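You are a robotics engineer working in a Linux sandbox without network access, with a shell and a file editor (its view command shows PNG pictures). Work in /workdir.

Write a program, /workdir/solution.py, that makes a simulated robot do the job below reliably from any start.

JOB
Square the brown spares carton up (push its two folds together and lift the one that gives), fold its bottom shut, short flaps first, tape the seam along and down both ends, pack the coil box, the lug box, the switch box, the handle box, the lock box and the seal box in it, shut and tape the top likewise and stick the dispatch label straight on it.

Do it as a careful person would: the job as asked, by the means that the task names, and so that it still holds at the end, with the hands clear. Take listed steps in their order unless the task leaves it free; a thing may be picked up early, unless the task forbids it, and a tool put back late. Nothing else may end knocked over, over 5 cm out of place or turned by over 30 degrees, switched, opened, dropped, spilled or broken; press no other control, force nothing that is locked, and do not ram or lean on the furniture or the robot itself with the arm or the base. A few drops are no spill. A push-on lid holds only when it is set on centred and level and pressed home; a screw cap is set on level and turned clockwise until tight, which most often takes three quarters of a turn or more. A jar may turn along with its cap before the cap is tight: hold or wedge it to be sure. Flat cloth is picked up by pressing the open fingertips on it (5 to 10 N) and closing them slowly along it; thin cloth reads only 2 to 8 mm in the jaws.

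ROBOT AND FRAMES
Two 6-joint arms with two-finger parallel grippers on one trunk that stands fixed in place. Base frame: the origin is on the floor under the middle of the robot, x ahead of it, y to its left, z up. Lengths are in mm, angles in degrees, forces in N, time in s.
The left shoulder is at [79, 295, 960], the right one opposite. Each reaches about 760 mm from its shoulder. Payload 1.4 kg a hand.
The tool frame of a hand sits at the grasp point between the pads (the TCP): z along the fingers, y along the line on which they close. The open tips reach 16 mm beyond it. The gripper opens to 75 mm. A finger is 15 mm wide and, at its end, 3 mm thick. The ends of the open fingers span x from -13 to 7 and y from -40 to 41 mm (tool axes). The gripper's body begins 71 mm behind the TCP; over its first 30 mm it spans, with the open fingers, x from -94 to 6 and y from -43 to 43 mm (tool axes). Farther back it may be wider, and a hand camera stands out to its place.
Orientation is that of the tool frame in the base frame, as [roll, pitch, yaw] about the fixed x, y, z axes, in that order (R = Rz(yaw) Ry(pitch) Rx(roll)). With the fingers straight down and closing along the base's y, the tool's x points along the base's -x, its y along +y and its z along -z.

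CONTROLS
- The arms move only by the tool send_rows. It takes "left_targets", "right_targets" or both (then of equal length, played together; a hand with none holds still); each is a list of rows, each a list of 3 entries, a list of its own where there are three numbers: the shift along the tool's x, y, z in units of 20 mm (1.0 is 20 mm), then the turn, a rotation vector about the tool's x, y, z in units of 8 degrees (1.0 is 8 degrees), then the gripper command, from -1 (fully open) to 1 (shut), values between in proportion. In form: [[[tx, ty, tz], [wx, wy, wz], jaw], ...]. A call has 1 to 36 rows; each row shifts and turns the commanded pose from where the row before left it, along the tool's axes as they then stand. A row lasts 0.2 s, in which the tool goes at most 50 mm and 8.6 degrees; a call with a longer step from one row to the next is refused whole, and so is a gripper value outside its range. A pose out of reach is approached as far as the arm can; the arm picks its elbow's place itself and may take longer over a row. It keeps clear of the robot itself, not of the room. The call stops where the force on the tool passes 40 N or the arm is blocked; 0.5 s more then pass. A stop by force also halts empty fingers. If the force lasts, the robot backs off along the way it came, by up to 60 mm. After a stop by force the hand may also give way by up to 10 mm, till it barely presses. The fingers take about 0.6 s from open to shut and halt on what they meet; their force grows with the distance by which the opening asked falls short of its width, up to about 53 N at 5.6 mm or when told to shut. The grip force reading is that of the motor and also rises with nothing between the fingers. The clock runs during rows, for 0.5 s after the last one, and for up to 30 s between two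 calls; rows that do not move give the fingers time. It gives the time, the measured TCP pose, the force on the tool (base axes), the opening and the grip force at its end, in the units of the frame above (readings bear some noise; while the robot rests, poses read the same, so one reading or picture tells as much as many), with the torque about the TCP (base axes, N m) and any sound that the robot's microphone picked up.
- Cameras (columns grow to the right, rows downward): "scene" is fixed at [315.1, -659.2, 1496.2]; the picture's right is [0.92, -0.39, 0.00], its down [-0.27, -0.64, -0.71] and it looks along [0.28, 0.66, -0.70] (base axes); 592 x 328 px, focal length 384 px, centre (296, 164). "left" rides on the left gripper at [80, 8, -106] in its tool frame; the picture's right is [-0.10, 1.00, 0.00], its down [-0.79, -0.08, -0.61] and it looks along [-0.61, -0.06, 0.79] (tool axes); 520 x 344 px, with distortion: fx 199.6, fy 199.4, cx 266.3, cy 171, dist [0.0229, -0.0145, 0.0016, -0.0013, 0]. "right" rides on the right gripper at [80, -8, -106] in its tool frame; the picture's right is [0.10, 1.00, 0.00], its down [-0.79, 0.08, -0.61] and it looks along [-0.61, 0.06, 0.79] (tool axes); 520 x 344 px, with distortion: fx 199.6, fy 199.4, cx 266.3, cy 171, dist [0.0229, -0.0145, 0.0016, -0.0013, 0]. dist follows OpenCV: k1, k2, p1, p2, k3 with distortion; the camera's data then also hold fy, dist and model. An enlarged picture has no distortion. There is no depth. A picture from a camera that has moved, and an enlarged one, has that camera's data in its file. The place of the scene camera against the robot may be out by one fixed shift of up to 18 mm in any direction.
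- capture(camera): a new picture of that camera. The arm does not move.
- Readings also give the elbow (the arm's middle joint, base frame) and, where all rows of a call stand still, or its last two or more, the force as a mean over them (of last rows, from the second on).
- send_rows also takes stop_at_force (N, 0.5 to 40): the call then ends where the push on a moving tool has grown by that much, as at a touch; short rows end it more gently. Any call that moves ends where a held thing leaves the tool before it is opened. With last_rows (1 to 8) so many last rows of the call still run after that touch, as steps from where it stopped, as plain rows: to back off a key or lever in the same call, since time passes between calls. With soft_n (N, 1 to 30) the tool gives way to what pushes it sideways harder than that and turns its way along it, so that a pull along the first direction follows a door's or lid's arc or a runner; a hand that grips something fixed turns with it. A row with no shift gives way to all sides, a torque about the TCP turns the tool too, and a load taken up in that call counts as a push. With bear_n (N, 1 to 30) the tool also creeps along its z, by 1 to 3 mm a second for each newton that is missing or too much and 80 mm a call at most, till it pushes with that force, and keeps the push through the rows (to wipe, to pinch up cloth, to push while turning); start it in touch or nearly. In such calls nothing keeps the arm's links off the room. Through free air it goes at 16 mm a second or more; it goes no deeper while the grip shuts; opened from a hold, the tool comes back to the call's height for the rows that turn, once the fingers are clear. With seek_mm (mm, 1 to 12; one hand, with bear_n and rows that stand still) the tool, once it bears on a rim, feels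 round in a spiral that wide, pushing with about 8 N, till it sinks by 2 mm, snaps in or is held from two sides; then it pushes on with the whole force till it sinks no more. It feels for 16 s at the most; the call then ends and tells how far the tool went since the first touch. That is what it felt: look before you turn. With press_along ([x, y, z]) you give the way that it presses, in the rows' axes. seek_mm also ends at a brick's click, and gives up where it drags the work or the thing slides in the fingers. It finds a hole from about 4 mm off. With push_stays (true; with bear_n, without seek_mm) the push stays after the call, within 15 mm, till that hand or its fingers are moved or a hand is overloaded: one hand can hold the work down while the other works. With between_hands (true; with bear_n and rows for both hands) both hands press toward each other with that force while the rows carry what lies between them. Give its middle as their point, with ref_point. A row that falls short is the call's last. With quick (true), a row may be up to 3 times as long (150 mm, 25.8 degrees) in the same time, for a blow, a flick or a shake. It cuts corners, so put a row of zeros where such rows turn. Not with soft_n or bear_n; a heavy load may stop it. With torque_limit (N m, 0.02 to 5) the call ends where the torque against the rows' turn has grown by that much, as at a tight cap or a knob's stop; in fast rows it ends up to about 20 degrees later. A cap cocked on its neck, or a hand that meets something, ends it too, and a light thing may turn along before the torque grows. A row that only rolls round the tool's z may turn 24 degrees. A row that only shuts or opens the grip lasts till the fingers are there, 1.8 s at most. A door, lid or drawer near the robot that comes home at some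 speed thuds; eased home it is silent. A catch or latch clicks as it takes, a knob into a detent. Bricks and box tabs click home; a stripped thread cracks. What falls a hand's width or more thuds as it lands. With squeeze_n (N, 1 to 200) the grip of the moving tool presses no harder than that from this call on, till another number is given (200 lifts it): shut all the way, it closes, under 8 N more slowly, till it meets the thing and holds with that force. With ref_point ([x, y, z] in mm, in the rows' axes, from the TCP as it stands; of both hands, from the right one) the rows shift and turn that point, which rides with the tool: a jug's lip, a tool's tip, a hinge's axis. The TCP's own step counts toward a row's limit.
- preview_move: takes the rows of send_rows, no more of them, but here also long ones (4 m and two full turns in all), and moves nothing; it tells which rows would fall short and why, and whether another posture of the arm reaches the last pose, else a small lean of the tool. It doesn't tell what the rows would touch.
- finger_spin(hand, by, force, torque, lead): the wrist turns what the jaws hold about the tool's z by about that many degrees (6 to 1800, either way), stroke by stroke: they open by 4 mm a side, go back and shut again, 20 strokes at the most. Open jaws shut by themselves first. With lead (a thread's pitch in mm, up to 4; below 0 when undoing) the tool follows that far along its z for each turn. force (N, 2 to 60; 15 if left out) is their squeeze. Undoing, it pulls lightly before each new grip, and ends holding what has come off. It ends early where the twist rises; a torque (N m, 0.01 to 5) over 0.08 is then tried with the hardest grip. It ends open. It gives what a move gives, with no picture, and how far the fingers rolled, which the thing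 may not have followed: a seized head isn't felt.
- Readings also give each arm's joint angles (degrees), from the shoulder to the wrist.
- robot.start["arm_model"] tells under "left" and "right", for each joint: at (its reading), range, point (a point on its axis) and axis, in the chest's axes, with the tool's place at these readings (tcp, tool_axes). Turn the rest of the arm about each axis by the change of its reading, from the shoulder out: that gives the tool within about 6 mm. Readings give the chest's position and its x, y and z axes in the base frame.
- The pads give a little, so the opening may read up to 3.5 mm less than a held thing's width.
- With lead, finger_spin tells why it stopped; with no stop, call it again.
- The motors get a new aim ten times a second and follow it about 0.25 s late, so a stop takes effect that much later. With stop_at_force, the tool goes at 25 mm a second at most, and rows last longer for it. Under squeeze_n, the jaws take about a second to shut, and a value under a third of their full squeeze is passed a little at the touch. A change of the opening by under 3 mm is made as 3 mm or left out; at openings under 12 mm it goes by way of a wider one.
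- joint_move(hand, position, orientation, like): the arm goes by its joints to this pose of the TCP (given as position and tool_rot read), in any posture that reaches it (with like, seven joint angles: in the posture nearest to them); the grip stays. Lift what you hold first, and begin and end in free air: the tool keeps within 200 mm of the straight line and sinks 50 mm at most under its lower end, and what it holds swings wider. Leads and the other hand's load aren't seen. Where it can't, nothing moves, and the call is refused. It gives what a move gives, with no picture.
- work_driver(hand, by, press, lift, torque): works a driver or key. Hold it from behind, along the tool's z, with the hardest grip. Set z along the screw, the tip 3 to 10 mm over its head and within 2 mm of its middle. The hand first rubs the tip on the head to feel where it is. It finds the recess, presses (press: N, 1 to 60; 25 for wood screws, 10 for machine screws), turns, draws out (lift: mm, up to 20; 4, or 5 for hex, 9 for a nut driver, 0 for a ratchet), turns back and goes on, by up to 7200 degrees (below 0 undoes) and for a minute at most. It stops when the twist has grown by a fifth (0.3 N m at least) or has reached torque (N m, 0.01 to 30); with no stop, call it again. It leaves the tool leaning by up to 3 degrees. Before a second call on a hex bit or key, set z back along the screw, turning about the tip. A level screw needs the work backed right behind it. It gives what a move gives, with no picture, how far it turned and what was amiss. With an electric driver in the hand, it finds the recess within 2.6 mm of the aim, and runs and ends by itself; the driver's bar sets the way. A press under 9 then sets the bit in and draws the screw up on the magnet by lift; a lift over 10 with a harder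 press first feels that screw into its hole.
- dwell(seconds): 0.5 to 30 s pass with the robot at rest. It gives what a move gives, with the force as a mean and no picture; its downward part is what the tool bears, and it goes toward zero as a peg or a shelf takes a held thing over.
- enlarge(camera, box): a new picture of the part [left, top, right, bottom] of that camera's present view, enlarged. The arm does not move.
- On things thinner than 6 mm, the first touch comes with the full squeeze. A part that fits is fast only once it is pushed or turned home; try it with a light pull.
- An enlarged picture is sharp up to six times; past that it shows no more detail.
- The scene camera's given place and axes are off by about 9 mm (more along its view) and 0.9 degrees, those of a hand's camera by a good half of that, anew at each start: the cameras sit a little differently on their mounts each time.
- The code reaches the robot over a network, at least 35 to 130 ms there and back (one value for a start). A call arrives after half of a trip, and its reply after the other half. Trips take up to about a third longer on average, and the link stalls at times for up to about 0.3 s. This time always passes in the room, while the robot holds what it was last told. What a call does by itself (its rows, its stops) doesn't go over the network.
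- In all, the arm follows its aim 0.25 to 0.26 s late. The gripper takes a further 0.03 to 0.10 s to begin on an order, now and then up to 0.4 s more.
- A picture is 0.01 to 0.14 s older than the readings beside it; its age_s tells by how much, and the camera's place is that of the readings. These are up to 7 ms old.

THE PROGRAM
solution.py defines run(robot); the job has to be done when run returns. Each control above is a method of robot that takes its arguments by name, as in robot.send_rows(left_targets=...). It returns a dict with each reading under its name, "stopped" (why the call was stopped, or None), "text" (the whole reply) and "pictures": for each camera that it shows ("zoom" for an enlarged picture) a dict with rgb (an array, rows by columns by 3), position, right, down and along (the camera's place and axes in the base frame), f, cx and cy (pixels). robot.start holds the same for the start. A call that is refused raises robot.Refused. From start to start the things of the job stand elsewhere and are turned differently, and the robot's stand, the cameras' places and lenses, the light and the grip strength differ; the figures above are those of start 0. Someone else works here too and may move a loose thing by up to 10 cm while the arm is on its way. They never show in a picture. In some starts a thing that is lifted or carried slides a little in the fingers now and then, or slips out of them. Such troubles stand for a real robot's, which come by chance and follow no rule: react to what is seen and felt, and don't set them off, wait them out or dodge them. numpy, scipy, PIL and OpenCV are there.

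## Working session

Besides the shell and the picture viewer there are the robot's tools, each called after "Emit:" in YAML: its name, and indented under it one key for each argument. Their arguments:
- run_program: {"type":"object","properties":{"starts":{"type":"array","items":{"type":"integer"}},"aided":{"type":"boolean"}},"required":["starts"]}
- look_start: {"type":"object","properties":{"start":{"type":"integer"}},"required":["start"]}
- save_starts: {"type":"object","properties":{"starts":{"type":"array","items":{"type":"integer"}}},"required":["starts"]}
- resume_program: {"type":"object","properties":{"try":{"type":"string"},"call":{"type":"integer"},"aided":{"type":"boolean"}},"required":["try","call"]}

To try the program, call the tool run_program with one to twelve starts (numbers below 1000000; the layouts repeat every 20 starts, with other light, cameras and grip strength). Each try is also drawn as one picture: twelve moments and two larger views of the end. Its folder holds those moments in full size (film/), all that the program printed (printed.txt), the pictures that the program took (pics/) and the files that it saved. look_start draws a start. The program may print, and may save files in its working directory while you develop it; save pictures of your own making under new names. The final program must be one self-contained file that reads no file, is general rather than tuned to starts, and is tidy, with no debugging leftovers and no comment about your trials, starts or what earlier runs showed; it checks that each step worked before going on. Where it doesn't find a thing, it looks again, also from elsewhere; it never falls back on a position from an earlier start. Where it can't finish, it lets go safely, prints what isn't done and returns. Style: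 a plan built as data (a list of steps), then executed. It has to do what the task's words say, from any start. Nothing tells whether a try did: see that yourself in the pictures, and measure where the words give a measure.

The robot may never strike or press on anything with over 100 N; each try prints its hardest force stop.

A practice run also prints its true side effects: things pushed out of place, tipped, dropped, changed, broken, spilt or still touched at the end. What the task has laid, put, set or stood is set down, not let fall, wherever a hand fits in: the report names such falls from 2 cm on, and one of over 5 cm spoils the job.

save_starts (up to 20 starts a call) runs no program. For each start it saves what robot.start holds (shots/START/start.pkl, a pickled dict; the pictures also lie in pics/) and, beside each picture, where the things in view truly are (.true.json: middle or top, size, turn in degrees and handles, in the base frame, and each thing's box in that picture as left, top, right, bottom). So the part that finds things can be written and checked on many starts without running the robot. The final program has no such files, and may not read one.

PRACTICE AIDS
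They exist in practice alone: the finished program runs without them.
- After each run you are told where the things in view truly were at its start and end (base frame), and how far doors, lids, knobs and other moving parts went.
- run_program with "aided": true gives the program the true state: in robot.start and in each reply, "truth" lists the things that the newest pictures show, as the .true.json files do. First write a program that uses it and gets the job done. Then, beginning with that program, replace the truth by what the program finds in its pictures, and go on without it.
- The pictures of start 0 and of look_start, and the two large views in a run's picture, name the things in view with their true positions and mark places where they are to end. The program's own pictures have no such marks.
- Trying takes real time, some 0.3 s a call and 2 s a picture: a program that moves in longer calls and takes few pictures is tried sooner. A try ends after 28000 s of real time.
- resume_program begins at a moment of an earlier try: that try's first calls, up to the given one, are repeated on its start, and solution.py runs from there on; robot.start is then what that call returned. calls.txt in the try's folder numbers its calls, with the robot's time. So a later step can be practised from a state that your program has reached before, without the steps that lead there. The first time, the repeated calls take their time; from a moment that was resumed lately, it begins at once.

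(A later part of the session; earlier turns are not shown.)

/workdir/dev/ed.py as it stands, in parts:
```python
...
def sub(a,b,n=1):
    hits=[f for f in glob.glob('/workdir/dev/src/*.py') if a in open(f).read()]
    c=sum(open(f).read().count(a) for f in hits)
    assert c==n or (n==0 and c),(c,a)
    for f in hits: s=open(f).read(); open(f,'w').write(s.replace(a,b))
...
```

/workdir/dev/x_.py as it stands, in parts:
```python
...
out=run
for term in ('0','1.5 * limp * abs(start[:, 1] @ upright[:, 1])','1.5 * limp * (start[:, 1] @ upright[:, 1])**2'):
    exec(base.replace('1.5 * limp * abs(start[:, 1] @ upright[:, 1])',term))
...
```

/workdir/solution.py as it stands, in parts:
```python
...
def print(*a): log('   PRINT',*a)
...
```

```bash
cd /workdir/dev; cat > y_.py <<'EOF'
from ed import *
sub('1.5 * limp * abs(start[:, 1] @ upright[:, 1])','1.5 * limp * (start[:, 1] @ upright[:, 1]) ** 2')
EOF
python3 y_.py; cat src/10_geometry.py src/20_arm.py
```

```text
"""Erect a flat carton, pack six boxes in it, tape it shut and label it.

Lengths are in mm, angles in degrees, forces in N and torques in N m, in the base frame unless told otherwise.
The job is the list PLAN at the end of this file; run() works through it and checks every step.
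"""
import itertools
from contextlib import suppress
from copy import copy
from dataclasses import dataclass, replace
from functools import cached_property
from typing import Callable, NamedTuple

import cv2
import numpy as np
from scipy.spatial.transform import Rotation

X, Y, Z = np.eye(3)
ZERO = np.zeros(3)
TABLE = 740.0


class Trouble(Exception):
    """Something did not go as planned."""


# ---------------------------------------------------------------------------------------------------- geometry

def vec(*values):
    return np.array(values, float)


def norm(v):
    return np.linalg.norm(v, axis=-1)


def unit(v):
    return v / norm(v)[..., None]


def dot(a, b):
    return np.sum(a * b, axis=-1)


def cos(angle):
    return np.cos(np.radians(angle))


def sin(angle):
    return np.sin(np.radians(angle))


def atan(y, x):
    return np.degrees(np.arctan2(y, x))


def wrap(angle, period=360):
    return (angle + period / 2) % period - period / 2


def spin(axis, angle):
    """Rotation matrices about a unit axis; the angle may be an array."""
    angle = np.asarray(angle, float)[..., None, None]
    return cos(angle) * np.eye(3) + sin(angle) * np.cross(np.eye(3), axis) + (1 - cos(angle)) * np.outer(axis, axis)


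def from_rotvec(v):
    return Rotation.from_rotvec(v, degrees=True).as_matrix()


def to_rotvec(R):
    return Rotation.from_matrix(R).as_rotvec(degrees=True)


def fingers(heading=0.0, lean=0.0, roll=0.0):
    """Tool axes: the fingertips lean from straight down towards `heading`; at roll 0 the camera trails them."""
    return spin(Z, heading) @ spin(Y, -np.asarray(lean)) @ spin(Z, roll) @ np.diag([-1.0, 1.0, -1.0])


def grid(*axes):
    """Every combination of the given values, as one flat array for each of them."""
    return [values.ravel() for values in np.meshgrid(*axes, indexing='ij')]


class Pose(NamedTuple):
    """A rigid frame, or an array of them. Called with local points, it gives their places."""
    p: np.ndarray = ZERO
    R: np.ndarray = np.eye(3)

    def __call__(self, points):
        return self.p + (self.R @ np.asarray(points, float)[..., None])[..., 0]

    def __matmul__(self, other):
        return Pose(self(other.p), self.R @ other.R)

    def inverse(self):
        return Pose(-self.p @ self.R, self.R.T)

    def local(self, points):
        return (points - self.p) @ self.R

    def shifted(self, shift):
        return Pose(self.p + shift, self.R)

    def towards(self, other, share):
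        turn = from_rotvec(to_rotvec(self.R.T @ other.R) * share)
        return Pose(self.p + (other.p - self.p) * share, self.R @ turn)

    def distance(self, other):
        """How far another pose is: (length, angle)."""
        return vec(norm(other.p - self.p), norm(to_rotvec(self.R.T @ other.R)))


class Block(NamedTuple):
    """A cuboid: its middle frame and half its sizes."""
    pose: Pose
    half: np.ndarray

    @staticmethod
    def between(low, high, frame=Pose()):
        low, high = vec(*low), vec(*high)
        return Block(frame @ Pose((low + high) / 2), abs(high - low) / 2)

    def corners(self):
        return self.pose(self.half * list(itertools.product((-1, 1), repeat=3)))

    def distance(self, points):
        over = abs(self.pose.local(points)) - self.half
        return norm(np.maximum(over, 0)) + np.minimum(over.max(axis=-1), 0)

    def hides(self, points, eye):
        eye = self.pose.local(eye)
        shares = np.array([(sign * self.half - eye) / (self.pose.local(points) - eye + 1e-9) for sign in (-1, 1)])
        return shares.min(axis=0).max(axis=-1) < np.minimum(shares.max(axis=0).min(axis=-1), 1)


def clearance(balls, blocks):
    """The least distance between sets of balls (x, y, z, radius) and some blocks."""
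    gaps = [(block.distance(balls[..., :3]) - balls[..., 3]).min(axis=-1) for block in blocks]
    return np.min(gaps, axis=0)


def separation(balls, others):
    """The least distance between two sets of balls."""
    a, b = balls[..., :, None, :], others[..., None, :, :]
    return (norm(a[..., :3] - b[..., :3]) - a[..., 3] - b[..., 3]).min(axis=(-2, -1))


# -------------------------------------------------------------------------------------------------------- arms

JOINT_LOW = vec(-148, -88, 20, -88, -88, -118)
JOINT_HIGH = vec(148, 118, 175, 88, 88, 118)
JOINT_AXES = (Z, Y, Y, Y, -X, Z)
JOINT_SHIFTS = (ZERO, 20 * X, 264 * Z, vec(-60, 0, 245), 74 * Z, ZERO)
STRAIGHT = atan(60, 245)    # the elbow's angle at full stretch
JOINT_GIVE = np.degrees(1 / vec(80, 80, 80, 10, 10, 10))    # degrees that a joint yields for each N m
FLEX = 0.055    # how far the links bend besides, as a share of that
LINK_WEIGHTS = ((1, 132 * Z, 14.4), (2, vec(-30, 0, 122), 9.6), (3, 59 * Z, 4.6), (5, 67 * Z, 9.8))
WRIST_TO_TCP = vec(44, 0, 166.3)
TIP = vec(-3, 0, 16)    # the middle of the fingers' ends, in the tool frame
OPEN = 75.0

# Balls (x, y, z, radius) that cover the links, the gripper's body with its camera, and one finger.
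LINK_BALLS = {0: [(0, 0, 30, 55)], 1: [(0, 0, 90, 38), (0, 0, 170, 38), (0, 0, 264, 55)],
              2: [(-55, 0, 20, 46), (-60, 0, 90, 35), (-60, 0, 140, 34), (-60, 0, 190, 35), (-60, 0, 245, 45)],
              3: [(0, 0, 74, 36), (-52, 0, 74, 29), (-82, 0, 74, 29), (-38, 0, 34, 32)]}
HAND_BALLS = [(-44, 0, -125, 33), (-78, 0, -116, 18), (8, 0, -120, 10), (32, 0, -117, 10), (56, 0, -115, 11),
              (83, 0, -112, 22)] + [(x, y, -86, 19) for x in (-10, -44, -78) for y in (-27, 0, 27)]
FINGER_BALLS = [(2, 1, 11, 5), (-9, 1, 11, 5), (-2, 2, -4, 8), (-15, 2, -8, 8), (-3, 1, -26, 9), (-25, 1, -27, 9),
                (-3, 2, -48, 10), (-40, 2, -44, 10), (-5, 6, -64, 12), (-60, 4, -57, 11), (-82, 6, -65, 12)]
FINGER_ENDS = 12    # so many of an arm's first balls cover the ends of its fingers
LINKS = 13          # and so many of its last ones cover its links


def placed(frame, balls):
    """Local balls as they lie in a frame, or in each of an array of frames."""
    balls = np.asarray(balls, float)
    centres = frame.p[..., None, :] + balls[:, :3] @ np.swapaxes(frame.R, -1, -2)
    return np.concatenate([centres, np.broadcast_to(balls[:, 3:], centres.shape[:-1] + (1,))], axis=-1)


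class Aim(NamedTuple):
    """Where a tool is truly to be, and the force and torque that it is to exert there."""
    pose: Pose
    force: np.ndarray = ZERO
    torque: np.ndarray = ZERO

    @staticmethod
    def at(point, R, force=ZERO, part=TIP):
        """The aim that brings a part of the tool, by default its tip, to a point and pushes with it."""
        lever = R @ part
        return Aim(Pose(point - lever, R), force, np.cross(lever, force) / 1000)

    @staticmethod
    def against(point, R, direction, force=0.0, drag=ZERO):
        """The aim that touches a point with the edge of the tip that leads in a direction, and pushes that way."""
        return Aim.at(point, R, force * direction + drag, TIP + vec(9, 3, 0) * np.clip(direction @ R / 0.15, -1, 1))

    def relaxed(self):
        return Aim(self.pose)

    def shifted(self, shift):
        return self._replace(pose=self.pose.shifted(shift))

    def towards(self, other, share):
        return Aim(self.pose.towards(other.pose, share), self.force + (other.force - self.force) * share,
                   self.torque + (other.torque - self.torque) * share)


class Load(NamedTuple):
    """What a hand carries: balls that cover it, its weight and its centre of mass, in the tool frame."""
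    balls: tuple = ()
    weight: float = 0.0
    centre: np.ndarray = ZERO
    box: object = None


class Arm:
    """Kinematics and state of one arm. Joint angles are the links' true ones unless they are called `motor`."""

    def __init__(self, name):
        self.name = name
        self.side = 1 if name == 'left' else -1
        self.base = vec(60, 300 * self.side, 960)
        self.offset = np.zeros(6)    # true less motor angles, found by the calibration
        self.flex = FLEX
        self.shift = ZERO            # true less given place of the base
        self.mount = Pose()          # the camera in the tool frame
        self.trim = np.zeros(6)      # added to the command to make up for friction
        self.load = Load()
        self.gap = OPEN
        self.aim = self.command = self.reading = None

    def frames(self, q):
        frame, frames = Pose(self.base + self.shift), []
        for joint in range(6):
            frame = frame @ Pose(JOINT_SHIFTS[joint], spin(JOINT_AXES[joint], q[..., joint]))
            frames.append(frame)
        return frames

    def tool(self, q):
        return self.frames(q)[-1] @ Pose(WRIST_TO_TCP)

    def solve(self, pose):
        """Joint angles for a pose; out of reach, the elbow comes out beyond its range."""
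        wrist = pose(-WRIST_TO_TCP) - self.base - self.shift
        yaw = atan(wrist[..., 1], wrist[..., 0])
        ahead, across = np.moveaxis(spin(Z, yaw)[..., :2], -1, 0)
        x, z = pose.R[..., 0], pose.R[..., 2]
        pitch = wrap(atan(dot(z, ahead), z[..., 2]) - 150) + 150
        out, up = dot(wrist, ahead) - 20 - 74 * sin(pitch), wrist[..., 2] - 74 * cos(pitch)
        fore = norm(JOINT_SHIFTS[3])
        bend = np.degrees(np.arccos(np.clip((out ** 2 + up ** 2 - 264 ** 2 - fore ** 2) / (2 * 264 * fore), -1, 1)))
        shoulder = atan(out, up) - atan(fore * sin(bend), 264 + fore * cos(bend))
        elbow = bend + STRAIGHT
        level = ahead * cos(pitch)[..., None] - Z * sin(pitch)[..., None]
        return np.stack([yaw, shoulder, elbow, pitch - shoulder - elbow,
                         np.degrees(np.arcsin(np.clip(dot(z, across), -1, 1))),
                         atan(dot(x, np.cross(z, level)), dot(x, level))], axis=-1)

    @staticmethod
    def margin(q):
        """How far the joints are from the ends of their ranges; a nearly straight elbow counts by the reach left."""
        reach_left = 516 * (cos(3.1) - cos((q[..., 2] - STRAIGHT) / 2))
        return np.minimum(np.minimum(q - JOINT_LOW, JOINT_HIGH - q).min(axis=-1), 1.5 + 0.6 * reach_left)

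    def shifted_in_reach(self, aim, shift):
        trials = (aim.shifted(share * shift) for share in (1, 0.6, 0.3))
        return next((trial for trial in trials if self.margin(self.solve(trial.pose)) > -2), aim)

    def balls(self, q, gap=None, load=None):
        """Balls that cover the arm, its hand and its load."""
        gap = self.gap if gap is None else gap
        frames = self.frames(q)
        hand = [(x, side * (y + gap / 2), z, r) for x, y, z, r in FINGER_BALLS for side in (-1, 1)]
        hand += HAND_BALLS + list((load or self.load).balls)
        links = [placed(frames[link], balls) for link, balls in LINK_BALLS.items()]
        return np.concatenate([placed(frames[-1] @ Pose(WRIST_TO_TCP), hand)] + links, axis=-2)

    @staticmethod
    def elbow_room(balls):
        """How far the hand and its load are from the same arm's shoulder and upper arm."""
        return separation(balls[..., :-LINKS, :], balls[..., -LINKS:4 - LINKS, :])

    def efforts(self, q, force=ZERO, torque=ZERO):
        """The joint torques that bear the arm itself, and those that bear its load and exert a wrench."""
        frames = self.frames(q)
        tool = frames[-1] @ Pose(WRIST_TO_TCP)
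        axes = np.array([frame.R @ axis for frame, axis in zip(frames, JOINT_AXES)])
        origins = np.array([frame.p for frame in frames])

        def torques(point, push):
            return dot(axes, np.cross(point - origins, push)) / 1000

        own = sum(torques(frames[link](centre), weight * Z) * (np.arange(6) <= link)
                  for link, centre, weight in LINK_WEIGHTS)
        return own, torques(tool.p, force) + axes @ torque + torques(tool(self.load.centre), self.load.weight * Z)

    def true_joints(self, motor, force=ZERO, torque=ZERO):
        return motor + self.offset - self.flex * JOINT_GIVE * sum(self.efforts(motor, force, torque))

    def command_for(self, aim):
        """The pose to command so that the soft joints come to rest at an aim."""
        q = self.solve(aim.pose)
        own, extra = self.efforts(q, aim.force, aim.torque)
        motor = q - self.offset + JOINT_GIVE * (self.flex * (own + extra) + extra) + self.trim
        if self.margin(q) < -6:
            raise Trouble(f'a place is out of reach of the {self.name} hand')
        return self.tool(np.clip(motor, JOINT_LOW, JOINT_HIGH)).shifted(-self.shift)

    @property
    def motor(self):
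        return self.solve(self.reading.shifted(self.shift))

    @property
    def q(self):
        return self.true_joints(self.motor, self.aim.force, self.aim.torque)

    @property
    def pose(self):
        return self.tool(self.q)

    def is_at(self, aim):
        return (self.aim.pose.distance(aim.pose) < 1).all()


# ------------------------------------------------------------------------------------------------------ motion

ROW_LIMIT = vec(48, 8.3)    # length and angle of one row
ROWS_PER_CALL = 36


class Rig:
    """Moves the two arms."""

    def __init__(self, robot):
        self.robot = robot
        self.left, self.right = self.arms = Arm('left'), Arm('right')
        self.reply = None
        self.sounds = []
        self.losses = 0    # how often something has slipped out of a hand
        self.note(robot.start)
        for arm in self.arms:
            self.resume(arm)

    def note(self, reply):
        self.reply = reply
        if reply.get('heard'):
            self.sounds.append(str(reply['heard']))
        for arm in self.arms:
            turn = Rotation.from_euler('xyz', reply[f'{arm.name}_tool_rot'], degrees=True)
            arm.reading = Pose(vec(*reply[f'{arm.name}_position']), turn.as_matrix())

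    @staticmethod
    def resume(arm):
        """Take up from where the arm is."""
        arm.command, arm.trim = arm.reading, np.zeros(6)
        arm.aim = Aim(arm.tool(np.clip(arm.true_joints(arm.motor), JOINT_LOW, JOINT_HIGH)))

    def reset(self, arm):
        """Relax an arm where it is. Rows go from the robot's last command, which is not known after a fault."""
        self.resume(arm)
        pose = arm.command_for(arm.aim)
        turn = Rotation.from_matrix(pose.R).as_euler('xyz', degrees=True)
        with suppress(self.robot.Refused):
            self.note(self.robot.joint_move(hand=arm.name, position=pose.p.tolist(), orientation=turn.tolist(),
                                            like=self.reply[f'{arm.name}_joint angles']))
            arm.command = arm.reading if self.reply['stopped'] else pose

    def opening(self, arm):
        return self.reply[f'{arm.name}_finger_gap']

    def send(self, commands, **options):
        """Play equally long lists of commanded poses, one list for each arm that moves."""
        for first in range(0, max(map(len, commands.values())), ROWS_PER_CALL):
            targets = {}
            for arm, poses in commands.items():
                rows = targets[f'{arm.name}_targets'] = []
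                for pose in poses[first:first + ROWS_PER_CALL]:
                    step, arm.command = arm.command.inverse() @ pose, pose
                    rows.append([(step.p / 20).tolist(), (to_rotvec(step.R) / 8).tolist(), 1 - 2 * arm.gap / OPEN])
            self.note(self.robot.send_rows(**targets, **options))
            fault = self.reply['stopped'] or next((key for key in self.reply if 'out of reach' in key), None)
            if fault:
                self.losses += 'left the tool' in fault
                for arm in self.arms:
                    self.reset(arm)
                raise Trouble(fault)

    def move(self, paths, speed=30, **options):
        """Take each arm straight through its list of aims, in step with the other, at `speed` mm a row."""
        pace = vec(speed, min(speed / 3, 8))
        commands = {arm: [arm.command] for arm in paths}
        stations = {arm: [arm.aim] + list(path) for arm, path in paths.items()}
        for leg in range(max(map(len, paths.values()))):
            ends = {arm: (aims[min(leg, len(aims) - 1)], aims[min(leg + 1, len(aims) - 1)])
                    for arm, aims in stations.items()}
            rows = max(max(arm.command_for(a).distance(arm.command_for(b)) / pace) for arm, (a, b) in ends.items())
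            for share in np.linspace(0, 1, int(rows) + 2)[1:]:
                poses = {arm: arm.command_for(a.towards(b, share)) for arm, (a, b) in ends.items()}
                self.append_rows(commands, poses)
        for arm, aims in stations.items():
            arm.aim = aims[-1]
        self.send({arm: poses[1:] for arm, poses in commands.items()}, **options)

    @staticmethod
    def append_rows(commands, poses):
        """Extend the commands to the given poses in as many rows as the row limit calls for."""
        rows = int(max((commands[arm][-1].distance(pose) / ROW_LIMIT).max() for arm, pose in poses.items())) + 1
        for arm, pose in poses.items():
            last = commands[arm][-1]
            commands[arm] += [last.towards(pose, row / rows) for row in range(1, rows + 1)]

    def track(self, paths, speed, part=TIP, normal=ZERO, squeezing=False):
        """Move in contact, making up at each aim for the last one's error; gives the shifts that this took.

        What the arms yield along the normal of a surface, or to a thing squeezed between them, is left as it is.
        """
        shifts = np.zeros((len(paths), 3))
        for aims in zip(*paths.values()):
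            self.move({arm: [arm.shifted_in_reach(aim, shift)] for arm, aim, shift in zip(paths, aims, shifts)}, speed)
            wanted = np.array([aim.pose(part) for aim in aims])
            errors = wanted - [arm.pose(part) for arm in paths]
            if norm(errors).max() > 45:
                raise Trouble('something holds a hand back')
            normal = unit(wanted[0] - wanted[1]) if squeezing else normal
            yielded = (errors - squeezing * errors.mean(axis=0)) @ normal
            shifts = np.clip(shifts + 0.7 * (errors - np.outer(yielded, normal)), -20, 20)
        return shifts

    def settle(self, *arms):
        """In free air, make up for what friction has left between the hands and their aims."""
        for _ in range(3):
            off = [arm for arm in arms if (arm.pose.distance(arm.aim.pose) > (1.5, 1.0)).any()]
            if not off:
                return
            for arm in off:
                arm.trim = np.clip(arm.trim + 0.8 * (arm.solve(arm.aim.pose) - arm.q), -2, 2)
            self.move({arm: [arm.aim] for arm in off})

    def grip(self, arm, gap, squeeze=200):
        """Open or shut the jaws; gives the opening that they reach."""
        arm.gap = float(gap)
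        self.send({arm: [arm.command] * 3}, squeeze_n=squeeze)
        return self.opening(arm)

    def wait(self, seconds):
        self.note(self.robot.dwell(seconds=seconds))

    def other(self, arm):
        return self.right if arm is self.left else self.left

    def route(self, arm, goal, blocks):
        """Joint angles that lead to a goal clear of the blocks and of the other arm."""
        start, other = arm.solve(arm.aim.pose), self.other(arm).balls(self.other(arm).q)

        def room(q):
            balls = arm.balls(q)
            outreach = dot(arm.frames(q)[-1].p - arm.base, spin(Z, q[..., 0])[..., 0]) - 20
            return np.min([clearance(balls, blocks), separation(balls, other) - 25,
                           arm.elbow_room(balls), outreach], axis=0)

        def sampled(corners):
            return np.concatenate([np.linspace(a, b, int(abs(b - a).max() / 3) + 2)[1:]
                                   for a, b in zip(corners, corners[1:])])

        def raised(q, share):
            return q + share * (vec(q[0], -25, 95, 60, 0, q[5]) - q)

        shares = sorted(itertools.product((0, 0.2, 0.45, 0.7, 1), repeat=2), key=sum)
        detours = [[raised(start, a), raised(goal, b)] for a, b in shares]
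        scatter = np.random.default_rng(0).normal(0, 25, (60, 6))
        detours += [[np.clip(raised((start + goal) / 2, 0.5) + d, JOINT_LOW + 5, JOINT_HIGH - 5)] for d in scatter]
        at_start, at_goal = room(start), room(goal)
        for wanted in (30, 12, 3):
            for detour in detours:
                path = sampled([start, *detour, goal])
                near_ends = np.minimum(at_start + 0.5 * abs(path - start).max(axis=1),
                                       at_goal + 0.5 * abs(path - goal).max(axis=1))
                if (room(path) >= np.minimum(wanted, near_ends - 4)).all():
                    return path
        raise Trouble(f'no free way for the {arm.name} arm')

    def swing(self, arm, goal, blocks, speed=45):
        """Go through free air to some joint angles."""
        if arm.margin(goal) < -1:
            raise Trouble(f'a place is out of reach of the {arm.name} hand')
        if abs(goal - arm.solve(arm.aim.pose)).max() < 0.1:
            return
        arm.trim = np.zeros(6)
        commands = {arm: [arm.command]}
        poses = [arm.command_for(Aim(arm.tool(q))) for q in self.route(arm, goal, blocks)]
        for pose, following in zip(poses, poses[1:]):
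            if (commands[arm][-1].distance(following) > ROW_LIMIT * speed / 48).any():
                self.append_rows(commands, {arm: pose})
        self.append_rows(commands, {arm: poses[-1]})
        arm.aim = Aim(arm.tool(goal))
        self.send({arm: commands[arm][1:] + poses[-1:]})
```

```bash
cd /workdir/dev; cat src/50_boxes.py src/75_packing.py
```

```text
# ------------------------------------------------------------------------------------------------------- boxes

BOX_SQUEEZE = 12


class HeldBox(NamedTuple):
    """A box in the jaws: the way by which it was taken, how it stood, and its underside in the tool frame."""
    name: str
    way: Way
    stood: Cuboid
    underside: Pose


def note_boxes(job, views, names=BOXES):
    """Bring the places of the boxes on the table up to date."""
    cells = np.stack([MAP_X, MAP_Y, np.full_like(MAP_X, TABLE + 20), np.zeros_like(MAP_X)], axis=-1)[:, :, None]
    fixtures = [block for name in ('gun', 'feeder', 'card') if name in job.things
                for block in job.things[name].blocks()]
    region = (clearance(cells, fixtures) > 15) & (MAP_X > job.edge) & (MAP_X < job.things['card'].x)
    region &= (MAP_Y < job.left_end - 5) & (MAP_Y > job.gun_place.y + 150)
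    for name in names:
        elsewhere = name in job.packed or any(arm.load.box and arm.load.box.name == name for arm in job.arms)
        known = job.things.pop(name, None)
        likelihood, shape = (1 + (remoteness(known) < 130), known.size) if known else (1, None)
        box = None if elsewhere else find_box(views, name, likelihood * region, screen=job.carton.hull, shape=shape)
        if box:
            job.things[name] = box


def grasps(arm, box, leans=(0, 10, 20, 30, 40, 50, 60), tilts=(0, -8, 8, -16, 16)):
    """Ways to come down on a box, best with the first lean; their note is the width that the jaws will meet."""
    for quarter, lean, tilt, play in itertools.product(range(4), leans, tilts, (22, 13)):
        width, frame = box.size[1 - quarter % 2], box.underside @ Pose(R=spin(Z, 90 * quarter))
        if width + play <= OPEN:
            R = frame.R @ fingers(0, lean) @ spin(X, tilt)
            point = frame((-min(lean, 40) / 5, 0, max(box.size[2] - 7 - lean / 12, 16)))
            grasp = Aim.at(point, R, part=TIP - 9 * Z)
            cost = 0.3 * abs(lean - leans[0]) / np.ptp(leans) + abs(tilt) / 25
            cost += 0.3 * (play < 20) + 0.2 * (width > min(box.size[:2]))
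            yield Way(arm, [grasp.shifted(50 * frame.R[:, 2] - 20 * R[:, 2]), grasp], width + play, cost, width)


def every_grasp(job, box):
    return [way for arm in job.arms for way in grasps(arm, box)]


def look_at_box(job, name):
    """Whether a close look shows a box. One that has fallen may lie on its neighbours and may have shifted them."""
    views = job.look(job.things[name], 130)
    note_boxes(job, views, [name])
    if name not in job.things:
        return False
    box = job.things[name] = find_attitude(views, name, job.things[name], job.obstacles(name))
    if box.is_propped or job.attempt:
        neighbours = {key: other for key, other in job.things.items()
                      if key in BOXES and key != name and other.is_near(box, 90, 360) and not other.is_propped}
        note_boxes(job, views, neighbours)
        job.things = {**neighbours, **job.things}
    return True


def locate_box(job, name):
    """Look for a box on the table: where it was, and then from other sides."""
    views, postures = [], list(SURVEY[[7, 0, 4, 6]])
    while not (name in job.things and look_at_box(job, name)):
        if not postures:
            raise Trouble(f'the {name} box is not in view')
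        job.rest(job.right)
        job.swing(job.left, mirrored(job.left, postures.pop(0)))
        views += [job.cameras.take(camera) for camera in (None, *job.arms)]
        note_boxes(job, views, [name])
    return job.things[name]


def pick_box(job, name, ways_to):
    """Take a box up in the best of the ways that `ways_to` gives; gives the arm that holds it."""
    for _ in range(4):
        planned = job.things[name]
        way = needed(job.choose(ways_to(planned), [name]), f'take the {name} box')
        job.begin(way)
        box = locate_box(job, name)
        box = replace(box, yaw=planned.yaw + wrap(box.yaw - planned.yaw, 180))
        unmoved = (box.underside.distance(planned.underside) < (12, 10)).all()
        if unmoved and box.size == planned.size and way.arm.is_at(way.aims[0]):
            break
    else:
        raise Trouble(f'the {name} box does not stay in place')
    arm, (above, grasp) = way.arm, (Aim(box.underside @ planned.underside.inverse() @ aim.pose) for aim in way.aims)
    job.rig.move({arm: [above, above.towards(grasp, 0.6)]})
    job.rig.settle(arm)
    job.rig.move({arm: [grasp]}, 12)
    support = box_evidence([job.cameras.take(arm)], name).support(box)
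    log('   between',support) if support<.85 else 0
    if support < 0.6 - 0.1 * job.attempt:
        job.rig.move({arm: [above]}, 20)
        raise Trouble(f'the {name} box is not between the jaws')
    if not -5 < job.rig.grip(arm, 0, BOX_SQUEEZE) - way.note < 9:
        job.rig.grip(arm, way.gap)
        raise Trouble(f'the jaws missed the {name} box')
    up = box.underside.R[:, 2] @ arm.pose.R
    held = Pose(grasp.pose.p, arm.pose.R @ spin(X, atan(up[1], -up[2]))).inverse() @ box.underside
    corners = held(np.stack(grid((-0.27, 0.27), (-0.3, 0.3), [0.5]), axis=-1) * box.size)
    arm.load = Load(tuple((*corner, box.size[2] / 2 + 2) for corner in corners), box=HeldBox(name, way, box, held))
    del job.things[name]
    job.rig.move({arm: [above]}, 20)
    return arm


def put_box(job, way, tolerance=np.inf):
    """Set the held box down at the last aim of a way, let go and draw back along it."""
    arm, down = way.arm, way.aims[-1]
    job.begin(way)
    try:
        for aims in filter(None, (way.aims[1:-1], [down.shifted(12 * Z)])):
            job.rig.move({arm: aims}, 18)
            job.rig.settle(arm)
        job.rig.move({arm: [down._replace(force=-1.0 * Z)]}, 8)
        if job.rig.opening(arm) < 15:
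            raise Trouble('the box has slipped out of the jaws')
        if arm.pose.p[2] > down.pose.p[2] + tolerance:
            raise Trouble('the box has met something on its way down')
        job.rig.grip(arm, way.gap)
        arm.load = Load()
    finally:
        higher = [aim for aim in way.aims[:0:-1] if aim.pose.p[2] > arm.aim.pose.p[2]]
        job.rig.move({arm: higher + way.aims[:1]}, 20)


def merits_at(job, name, way, box, feet):
    """The merit that a way to a box would have if the box stood at each of an array of feet."""
    def moved(chosen):
        places = Pose(feet.p[chosen], feet.R[chosen]) @ box.underside.inverse()
        return way._replace(aims=[Aim(places @ aim.pose) for aim in way.aims])

    ease = np.zeros(len(feet.p))
    reached = way.arm.margin(moved(slice(None)).joints()).min(axis=0) > 6
    ease[reached] = job.rate(moved(reached), [name], [])
    return np.where(ease > 0, ease - way.cost, -99)


def free_places(job, name, box):
    """Feet for a box with room for the fingers around it, and how well each would do for packing it from there."""
    x, y = grid(np.arange(job.edge + 45, job.edge + 330, 25), np.arange(job.left_end - 45, -120, -25))
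    radius = norm(vec(*box.size[:2])) / 2
    balls = np.stack([x, y, np.full_like(x, TABLE + 15), np.full_like(x, radius)], axis=-1)[:, None]
    room = clearance(balls, job.obstacles(name))
    spots, yaw = grid(np.flatnonzero(room > 8), np.arange(0, 360, 20))
    feet = Pose(balls[spots, 0, :3] - 15 * Z, spin(Z, yaw))
    onward = np.max([merits_at(job, name, way, box, feet) for way in packing_grasps(job, name, box, [0])], axis=0)
    detour = norm(feet.p[:, :2] - (job.edge + 60, 100))
    worth = np.clip(onward, -0.3, 0.8) + np.minimum(room[spots], 28) / 50 - detour / 400
    unfit = (clearance(balls[spots], work_zone(job)) < 3) | is_remote(job, feet.p + 15 * X)
    return feet, worth - 3 * unfit * job.carton.lying


def set_box_down(job, arm):
    """Set the box that a hand holds on the best place of the table."""
    name, taken, box, held = arm.load.box
    feet, worth = free_places(job, name, box)

    def way_to(place):
        down = Aim(place.underside @ held.inverse())
        return taken._replace(aims=[down.shifted(55 * Z), down])

    merits = worth + merits_at(job, name, way_to(box), box, feet)
    if merits.max(initial=-99) > -50:
        (x, y, _), R = feet.p[merits.argmax()], feet.R[merits.argmax()]
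        box = Cuboid(x, y, atan(R[1, 0], R[0, 0]), box.size)
    put_box(job, way_to(box))
    job.things[name] = box
    job.rest(arm)


def move_box(job, name):
    """Move a box to where it is out of the way and handier for packing."""
    def ways_to(box):
        feet, worth = free_places(job, name, box)
        rated = [(job.merit([way], [name]), way) for way in every_grasp(job, box)]
        best = -50
        for merit, way in sorted(rated, key=lambda pair: -pair[0]):
            if merit + worth.max(initial=-99) > best + 0.3:
                onward = np.max(worth + merits_at(job, name, way._replace(cost=1), box, feet))
                best = max(best, merit + onward)
                yield way._replace(cost=way.cost - onward)

    if any(job.rate(way, [name]) > 0 for way in every_grasp(job, job.things[name])):
        set_box_down(job, pick_box(job, name, ways_to))
    else:
        push_box(job, needed(job.choose(nudging_ways(job, name), [name], []), f'get at the {name} box'))
        locate_box(job, name)


def room_around(job, name, box):
    """How far a box would be from everything else and from the table's edges."""
    return min(box.room(job.obstacles(name)), box.x - job.edge - 35, job.left_end - box.y - 35)


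def push_box(job, way):
    job.begin(way)
    job.follow([way], 1, speed=6)
    job.rest(way.arm)


def nudging_ways(job, name):
    """Ways for a fingertip behind a box, or else on it, to move it into the open."""
    box = job.things[name]
    top = box.underside(box.size[2] * Z)
    side = vec(box.x, box.y, top[2] - (5 if box.slant > 15 else 13))
    for heading, length in itertools.product(range(0, 360, 30), (50, 90)):
        ahead = spin(Z, box.yaw + heading) @ X
        goal = box.moved_to(*(box.foot.p + length * ahead)[:2], box.yaw)
        room, behind = room_around(job, name, goal), side - abs(ahead @ box.middle.R) @ box.size / 2 * ahead
        if room < 12 or room_around(job, name, box.towards(goal, 0.5)) <= 0:
            continue
        for arm, lean, (start, force) in itertools.product(job.arms, (0, 20, 40, 60), ((behind, 0), (top, 4))):
            R = fingers(bearing(arm, top), lean)
            touch = Aim.against(start - 15 * ahead * (not force), R, -Z, force)
            end = Aim.against(start + length * ahead, R, -Z, force, 0.7 * force * ahead)
            aims = [touch.relaxed().shifted(55 * Z), touch, end, end.relaxed(), end.relaxed().shifted(55 * Z)]
            yield Way(arm, aims, cost=force / 5 + lean / 150 - min(room, 50) / 50 + norm(goal.foot.p - arm.base) / 200)


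def flattening_ways(job, name):
    """Ways for a fingertip to lean a box that is on a narrow side over onto a broad one."""
    box = job.things[name]
    thickness, _, height = box.size
    for arm, turn, lean in itertools.product(job.arms, (0, 180), (0, 20, 35, 50)):
        edge = box.foot @ Pose(R=spin(Z, turn)) @ Pose(thickness / 2 * X)
        flat = Cuboid(*edge(height / 2 * X)[:2], box.yaw, box.size[::-1])
        room = min(room_around(job, name, flat), 30)
        course = ((-thickness - 15, height + 40), (-thickness - 15, height - 11), (-thickness, height - 11),
                  (-thickness / 2, height - 4), (height / 3, height - 6), (height / 3, height + 40))
        if room > 5:
            R = fingers(bearing(arm, box.foot.p), lean)
            aims = [Aim.against(edge((x, 0, z)), R, edge.R[:, 0]) for x, z in course]
            yield Way(arm, aims, cost=lean / 100 - room / 50)


def lay_box_flat(job, name):
    """A box that has tumbled onto a narrow side would be in the way of the flaps."""
    for _ in range(4):
        box = locate_box(job, name)
        on_edge = box.size != BOXES[name][1]
        way = on_edge and not box.is_propped and job.choose(flattening_ways(job, name), [name])
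        if way:
            push_box(job, way)
        elif box.is_propped or on_edge and job.attempt < 2:
            move_box(job, name)
        else:
            return


def is_remote(job, points):
    """Whether places are beyond the left hand's reach, so that the standing carton would cut them off."""
    return norm((points - job.left.base)[..., :2]) > 615


def boxes_in_the_way(job):
    """The boxes that have to be moved: first those that lie on others, then the nearest ones."""
    def has_to_go(name, box):
        if (box.is_propped or is_remote(job, box.foot.p)) and job.merit(every_grasp(job, box), [name]) > -9:
            return True
        return box.room(work_zone(job)) < 0

    boxes = {name: box for name, box in job.things.items() if name in BOXES and has_to_go(name, box)}
    return sorted(boxes, key=lambda name: (not boxes[name].is_propped, boxes[name].x))


def work_zone(job):
    """The room that the carton and the left hand need."""
    opening = job.stations['opening']
    shapes = [(slid(job.carton, opening, share), 8) for share in (0.25, 0.5, 0.75)]
    shapes += [(shape, 22) for shape in (opening.bent(130), *job.stations.values())]
    return [Block(shape.hull.pose, shape.hull.half + margin) for shape, margin in shapes]


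def make_room(job):
    for _ in BOXES:
        for name in boxes_in_the_way(job)[:1]:
            move_box(job, name)


def room_made(job):
    job.rest()
    note_boxes(job, [job.cameras.take(camera) for camera in (None, *job.arms)])
    for name in sorted(BOXES, key=lambda name: name not in job.things):
        locate_box(job, name)
    return not boxes_in_the_way(job)


# ----------------------------------------------------------------------------------------------------- packing

FLOOR = 6.0


class Slot(NamedTuple):
    """A box's place in the carton, the hand that reaches it, and how that hand has to lean to fit in."""
    along: float
    across: float
    hand: str
    lean: float


SLOTS = {'coil': Slot(0, -33, 'right', 0), 'lug': Slot(7, 33, 'right', -2),
         'switch': Slot(-79, -31, 'right', 36), 'handle': Slot(-75, 31, 'right', 34),
         'lock': Slot(78, -31, 'left', 37), 'seal': Slot(81, 31, 'left', 37)}
# Height above a slot, shift towards the seam, shift backward for each degree of lean, and share of any extra lean.
DESCENT = ((190, 15, 1.5, 1), (140, 15, 0.25, 1), (95, 15, 0.25, 0.8), (52, 15, 0.25, 0.4),
           (44, 3, 0.03, 0), (0, 0, 0, 0))


def packing_ways(job, slot, box, held):
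    """Ways to take a held box down the middle of the carton and aside to its slot."""
    arm, foot, side = getattr(job, slot.hand), job.carton.foot, np.sign(slot.across)
    place = Cuboid(slot.along, slot.across, 90, box.size)
    floor = max([FLOOR] + [other.raised + other.size[2] for other in job.packed.values() if place.overlap(other) > 0.1])
    R = foot.R @ spin(X, 8 if side > 0 else -5) @ fingers(90 - 90 * arm.side, slot.lean)
    corners = (Pose(R=R) @ held @ box.underside.inverse())(box.solids()[0])
    down = Pose(foot((slot.along, slot.across, floor)) - (*corners.mean(axis=0)[:2], corners[:, 2].min()), R)
    for lean in np.linspace(slot.lean, 38, 4):
        aims = [Aim(down.shifted(foot.R @ (-arm.side * back * slot.lean, -side * inward, height))
                    @ Pose(-90 * Z, spin(Y, share * (slot.lean - lean))) @ Pose(90 * Z))
                for height, inward, back, share in DESCENT]
        yield Way(arm, aims, job.rig.opening(arm) + 11, lean / 100, replace(place, raised=floor))


def packing_grasps(job, name, box, *tilts):
    """Ways to take a box across its narrow side as its slot calls for."""
    slot = SLOTS[name]
    ways = grasps(getattr(job, slot.hand), box, slot.lean + vec(0, 6, -6, 12), *tilts)
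    return [way for way in ways if way.note == min(box.size[:2])]


def pack(job, name):
    if job.attempt > 1:
        job.things.pop(name, None)    # look for it afresh
    lay_box_flat(job, name)
    for least in (0.45, 0, -9):
        if job.merit(packing_grasps(job, name, locate_box(job, name)), [name]) > least:
            break
        move_box(job, name)
    held = pick_box(job, name, lambda box: packing_grasps(job, name, box)).load.box
    ways = packing_ways(job, SLOTS[name], held.stood, held.underside)
    way = needed(job.choose(ways, ['carton'], []), f'put the {name} box in')
    put_box(job, way, 9 + 3 * job.attempt)
    job.packed[name] = way.note


def look_inside(job):
    """Bring the list of the boxes in the carton up to date."""
    carton, arm = job.carton, job.right
    aims = {(height, lean, toe): Aim.at(carton.foot((90, -15, height)), carton.foot.R @ fingers(180 + toe, lean),
                                        part=arm.mount.p)
            for height in (305, 320, 335, 350) for lean in (-12, -4) for toe in (0, 15)}
    ways = [Way(arm, [aim], OPEN, lean / 20 + height / 30) for (height, lean, _), aim in aims.items()]
    job.begin(needed(job.choose(ways), 'look into the carton'))
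    views = [job.cameras.take(arm)]
    job.rig.grip(arm, 0)    # shut, the fingers hide another part of the floor
    views.append(job.cameras.take(arm))
    cells = carton.foot.local(np.stack([MAP_X, MAP_Y, np.full_like(MAP_X, TABLE)], axis=-1))
    inside = (abs(cells[..., :2]) < (LENGTH / 2, WIDTH / 2)).all(axis=-1)
    for name in BOXES.keys() - job.things.keys():
        box = find_box(views, name, inside, job.packed[name].raised if name in job.packed else FLOOR)
        job.packed.pop(name, None)
        if box:
            job.packed[name] = box.moved_to(*carton.foot.local(box.foot.p)[:2], box.yaw - carton.yaw)


def packed(job, name):
    """Whether a box shows in the carton; one that was not set down there is looked for on the table first."""
    see_carton(job)
    if name not in job.packed:
        with suppress(Trouble):
            locate_box(job, name)
            return False
        job.rest()
    look_inside(job)
    job.rest()
    return name in job.packed
```

```bash
cd /workdir/dev; python3 lint.py; (OMP_NUM_THREADS=1 python3 feas.py 3 & OMP_NUM_THREADS=1 python3 feas.py 9; wait); python3 b.py final; cd ..; python3 -c "import solution; print(len(solution.PLAN))"; grep -n "log(\|truth\|pickle\|open(" solution.py; wc solution.py; rm -rf dev/cache/src_104; cp -r dev/src dev/cache/src_104
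```

```text
unused def run
[]
3 pa(389,-65) 7:0.27 12:0.17 20:0.12 co,lu,sw,ha  58s
9 op(350,-250) tu(343,-155) ta(428,-160) 8:0.25 12:0.17 20:0.17 31:0.15 se,lo,sw,co,lu,ha  70s
smoke ok send_rows
39
747:    return norm(np.log(colours / colours[:, 1:2] / colour)) < tolerance
2465:            tint = np.log(red ** 2 / green / blue)
  2845  16721 134857 solution.py
```

Emit:
run_program:
  starts: [123,124,125,126,127,128,129,130,131,132]

```text
start 123: the program ran to its end; ended at 2298 s after 1443 calls; force stops 0; side effects: none; picture: runs/104_start123/film.png
truly, at the start (base frame, mm): brown spares carton middle [504.0, -62.0, 742.0], turned -91.0 degrees; coil box middle [543.0, 224.0, 759.0], turned 28.0 degrees; brown spares carton inside top [459.0, -61.0, 818.0], turned -91.0 degrees; lug box middle [555.0, 121.0, 757.0], turned -178.0 degrees; switch box middle [622.0, 124.0, 755.0], turned 11.0 degrees; handle box middle [501.0, 379.0, 754.0], turned 161.0 degrees; lock box middle [386.0, 300.0, 753.0], turned 24.0 degrees; seal box middle [449.0, 172.0, 752.0], turned 78.0 degrees; dispatch label middle [644.0, 253.0, 815.0], turned -85.0 degrees; brown spares carton front bottom flap middle [415.0, -61.0, 742.0], turned to 0.0 degrees (shut 90.0, open 0.0); brown spares carton left bottom flap middle [419.0, -25.0, 748.0], turned to 0.0 degrees (shut 90.0, open 0.0); brown spares carton back bottom flap middle [413.0, -210.0, 751.0], turned to 0.0 degrees (shut 90.0, open 0.0); brown spares carton left wall middle [504.0, -26.0, 748.0], turned to 2.0 degrees (shut 90.0, open 0.0); brown spares carton back wall middle [502.0, -211.0, 751.0], turned to 178.0 degrees (shut 90.0, open 0.0); label feeder middle [670.0, 256.0,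 777.0], turned -85.0 degrees; brown spares carton left top flap middle [589.0, -27.0, 748.0], turned to 0.0 degrees (shut 90.0, open 0.0)
truly, at the end (base frame, mm): brown spares carton middle [470.0, -82.0, 792.0], turned -33.0 degrees; seal box middle [509.0, -163.0, 759.0], turned 56.0 degrees; dispatch label middle [448.0, -121.0, 845.0], turned -124.0 degrees; brown spares carton back top flap middle [405.0, -177.0, 843.0], turned to 90.3 degrees (shut 90.0, open 0.0); brown spares carton left top flap middle [365.0, -105.0, 839.0], turned to 90.0 degrees (shut 90.0, open 0.0); brown spares carton back wall middle [384.0, -209.0, 792.0], turned to 89.3 degrees (shut 90.0, open 0.0); brown spares carton left wall middle [334.0, -84.0, 792.0], turned to 90.7 degrees (shut 90.0, open 0.0); brown spares carton front top flap middle [449.0, -114.0, 843.0], turned to 90.3 degrees (shut 90.0, open 0.0); brown spares carton right top flap middle [489.0, -185.0, 839.0], turned to 90.3 degrees (shut 90.0, open 0.0); brown spares carton back bottom flap middle [405.0, -177.0, 742.0], turned to 90.0 degrees (shut 90.0, open 0.0); brown spares carton left bottom flap middle [365.0, -105.0, 745.0], turned to 89.7 degrees (shut 90.0, open 0.0); brown spares carton right wall middle [521.0, -207.0, 792.0], turned to 90.7 degrees (shut 90.0, open 0.0)
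truly, parts that move: brown spares carton front bottom flap turns from 90 (shut) to 0 (open) degrees: 0 at the start, -2.7 to 90.5 on the way, 90 at the end; brown spares carton left bottom flap turns from 90 (shut) to 0 (open) degrees: 0 at the start, 0 to 154.5 on the way, 89.7 at the end; brown spares carton back bottom flap turns from 90 (shut) to 0 (open) degrees: 0 at the start, -2.3 to 90.5 on the way, 90 at the end; brown spares carton left wall turns from 90 (shut) to 0 (open) degrees: 2 at the start, 2 to 102 on the way, 90.7 at the end; brown spares carton back wall turns from 90 (shut) to 0 (open) degrees: 178 at the start, 45 to 178 on the way, 89.3 at the end; brown spares carton left top flap turns from 90 (shut) to 0 (open) degrees: 0 at the start, 0 to 143.4 on the way, 90 at the end; brown spares carton front top flap turns from 90 (shut) to 0 (open) degrees: 0 at the start, 0 to 90.3 on the way, 90.3 at the end; brown spares carton back top flap turns from 90 (shut) to 0 (open) degrees: 0 at the start, -0.2 to 90.3 on the way, 90.3 at the end
Trouble: stopped in row 4 (left hand): the held thing left the tool; the commanded pose is now the measured one
Trouble: the box has slipped out of the jaws
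Trouble: stopped in row 4 (left hand): the held thing left the tool; the commanded pose is now the measured one
Trouble: the box has slipped out of the jaws
Trouble: stopped in row 8 (left hand): the held thing left the tool; the commanded pose is now the measured one
Trouble: stopped in row 4 (left hand): the held thing left the tool; the commanded pose is now the measured one
Trouble: stopped in row 21 (right hand): the held thing left the tool; the commanded pose is now the measured one
Trouble: stopped in row 13 (right hand): the held thing left the tool; the commanded pose is now the measured one
Trouble: stopped in row 7 (right hand): the held thing left the tool; the commanded pose is now the measured one
Done: the carton is packed, taped and labelled.

start 124: the program ran to its end; ended at 1910 s after 1178 calls; force stops 0; side effects: none; picture: runs/104_start124/film.png
truly, at the start (base frame, mm): brown spares carton middle [432.0, -178.0, 742.0], turned -59.0 degrees; coil box middle [429.0, 105.0, 759.0], turned 74.0 degrees; brown spares carton inside top [394.0, -201.0, 818.0], turned -59.0 degrees; lug box middle [565.0, 81.0, 757.0], turned 92.0 degrees; switch box middle [570.0, 300.0, 755.0], turned -180.0 degrees; handle box middle [360.0, -18.0, 754.0], turned -90.0 degrees; lock box middle [365.0, 205.0, 753.0], turned -146.0 degrees; seal box middle [337.0, 109.0, 752.0], turned -66.0 degrees; dispatch label middle [654.0, 66.0, 815.0], turned -95.0 degrees; brown spares carton left bottom flap middle [341.0, -191.0, 748.0], turned to 0.0 degrees (shut 90.0, open 0.0); brown spares carton left wall middle [414.0, -148.0, 748.0], turned to 2.0 degrees (shut 90.0, open 0.0); brown spares carton front bottom flap middle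 [356.0, -223.0, 742.0], turned to 0.0 degrees (shut 90.0, open 0.0); brown spares carton left top flap middle [487.0, -104.0, 748.0], turned to 0.0 degrees (shut 90.0, open 0.0); brown spares carton front top flap middle [508.0, -132.0, 742.0], turned to 0.0 degrees (shut 90.0, open 0.0); brown spares carton back bottom flap middle [433.0, -352.0, 751.0], turned to 0.0 degrees (shut 90.0, open 0.0); brown spares carton back wall middle [509.0, -306.0, 751.0], turned to 178.0 degrees (shut 90.0, open 0.0)
truly, at the end (base frame, mm): brown spares carton middle [470.0, -75.0, 792.0], turned -33.0 degrees; seal box middle [515.0, -159.0, 759.0], turned -122.0 degrees; dispatch label middle [449.0, -116.0, 845.0], turned -124.0 degrees; brown spares carton back top flap middle [407.0, -171.0, 843.0], turned to 90.3 degrees (shut 90.0, open 0.0); brown spares carton left top flap middle [366.0, -99.0, 839.0], turned to 90.0 degrees (shut 90.0, open 0.0); brown spares carton back wall middle [386.0, -203.0, 792.0], turned to 90.0 degrees (shut 90.0, open 0.0); brown spares carton left wall middle [334.0, -78.0, 792.0], turned to 90.0 degrees (shut 90.0, open 0.0); brown spares carton right top flap middle [490.0, -179.0, 839.0], turned to 90.0 degrees (shut 90.0, open 0.0); brown spares carton front top flap middle [449.0, -107.0, 843.0], turned to 90.2 degrees (shut 90.0, open 0.0); brown spares carton left bottom flap middle [366.0, -99.0, 745.0], turned to 89.7 degrees (shut 90.0, open 0.0); brown spares carton right wall middle [521.0, -200.0, 792.0], turned to 90.0 degrees (shut 90.0, open 0.0)
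truly, parts that move: brown spares carton left bottom flap turns from 90 (shut) to 0 (open) degrees: 0 at the start, 0 to 150.6 on the way, 89.7 at the end; brown spares carton left wall turns from 90 (shut) to 0 (open) degrees: 2 at the start, 2 to 101.4 on the way, 90 at the end; brown spares carton front bottom flap turns from 90 (shut) to 0 (open) degrees: 0 at the start, 0 to 90.4 on the way, 90 at the end; brown spares carton left top flap turns from 90 (shut) to 0 (open) degrees: 0 at the start, -1.3 to 143.5 on the way, 90 at the end; brown spares carton front top flap turns from 90 (shut) to 0 (open) degrees: 0 at the start, 0 to 90.3 on the way, 90.2 at the end; brown spares carton back bottom flap turns from 90 (shut) to 0 (open) degrees: 0 at the start, 0 to 90.4 on the way, 90 at the end; brown spares carton back wall turns from 90 (shut) to 0 (open) degrees: 178 at the start, 45 to 178 on the way, 90 at the end; brown spares carton back top flap turns from 90 (shut) to 0 (open) degrees: 0 at the start, 0 to 90.3 on the way, 90.3 at the end
Done: the carton is packed, taped and labelled.

start 125: the program ran to its end; ended at 2003 s after 1235 calls; force stops 0; side effects: none; picture: runs/104_start125/film.png
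truly, at the start (base frame, mm): brown spares carton middle [520.0, -180.0, 742.0], turned -92.0 degrees; coil box middle [556.0, 253.0, 759.0], turned -175.0 degrees; brown spares carton inside top [475.0, -178.0, 818.0], turned -92.0 degrees; lug box middle [531.0, 6.0, 757.0], turned -16.0 degrees; switch box middle [646.0, 160.0, 755.0], turned 164.0 degrees; handle box middle [419.0, 165.0, 754.0], turned -153.0 degrees; lock box middle [434.0, 65.0, 753.0], turned -102.0 degrees; seal box middle [452.0, -4.0, 752.0], turned 55.0 degrees; dispatch label middle [680.0, 4.0, 815.0], turned -60.0 degrees; brown spares carton left bottom flap middle [436.0, -142.0, 748.0], turned to 0.0 degrees (shut 90.0, open 0.0); brown spares carton front bottom flap middle [431.0, -177.0, 742.0], turned to 0.0 degrees (shut 90.0, open 0.0); brown spares carton back bottom flap middle [426.0, -327.0, 751.0], turned to 0.0 degrees (shut 90.0, open 0.0); brown spares carton left wall middle [521.0, -144.0, 748.0], turned to 2.0 degrees (shut 90.0, open 0.0); brown spares carton back wall middle [515.0, -329.0, 751.0], turned to 178.0 degrees (shut 90.0, open 0.0); brown spares carton right wall middle [514.0, -365.0, 744.0], turned to 2.0 degrees (shut 90.0, open 0.0); brown spares carton left top flap middle [605.0, -147.0, 748.0], turned to 0.0 degrees (shut 90.0, open 0.0)
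truly, at the end (base frame, mm): brown spares carton middle [469.0, -80.0, 792.0], turned -35.0 degrees; seal box middle [507.0, -162.0, 759.0], turned -123.0 degrees; dispatch label middle [446.0, -122.0, 845.0], turned -125.0 degrees; brown spares carton back top flap middle [408.0, -178.0, 843.0], turned to 90.2 degrees (shut 90.0, open 0.0); brown spares carton left top flap middle [368.0, -101.0, 839.0], turned to 89.9 degrees (shut 90.0, open 0.0); brown spares carton back wall middle [386.0, -209.0, 792.0], turned to 92.6 degrees (shut 90.0, open 0.0); brown spares carton right top flap middle [487.0, -188.0, 839.0], turned to 89.9 degrees (shut 90.0, open 0.0); brown spares carton front top flap middle [447.0, -111.0, 843.0], turned to 90.1 degrees (shut 90.0, open 0.0); brown spares carton left wall middle [336.0, -81.0, 792.0], turned to 87.4 degrees (shut 90.0, open 0.0); brown spares carton back bottom flap middle [408.0, -178.0, 742.0], turned to 90.0 degrees (shut 90.0, open 0.0); brown spares carton left bottom flap middle [368.0, -101.0, 745.0], turned to 89.7 degrees (shut 90.0, open 0.0); brown spares carton right wall middle [519.0, -209.0, 792.0], turned to 87.4 degrees (shut 90.0, open 0.0)
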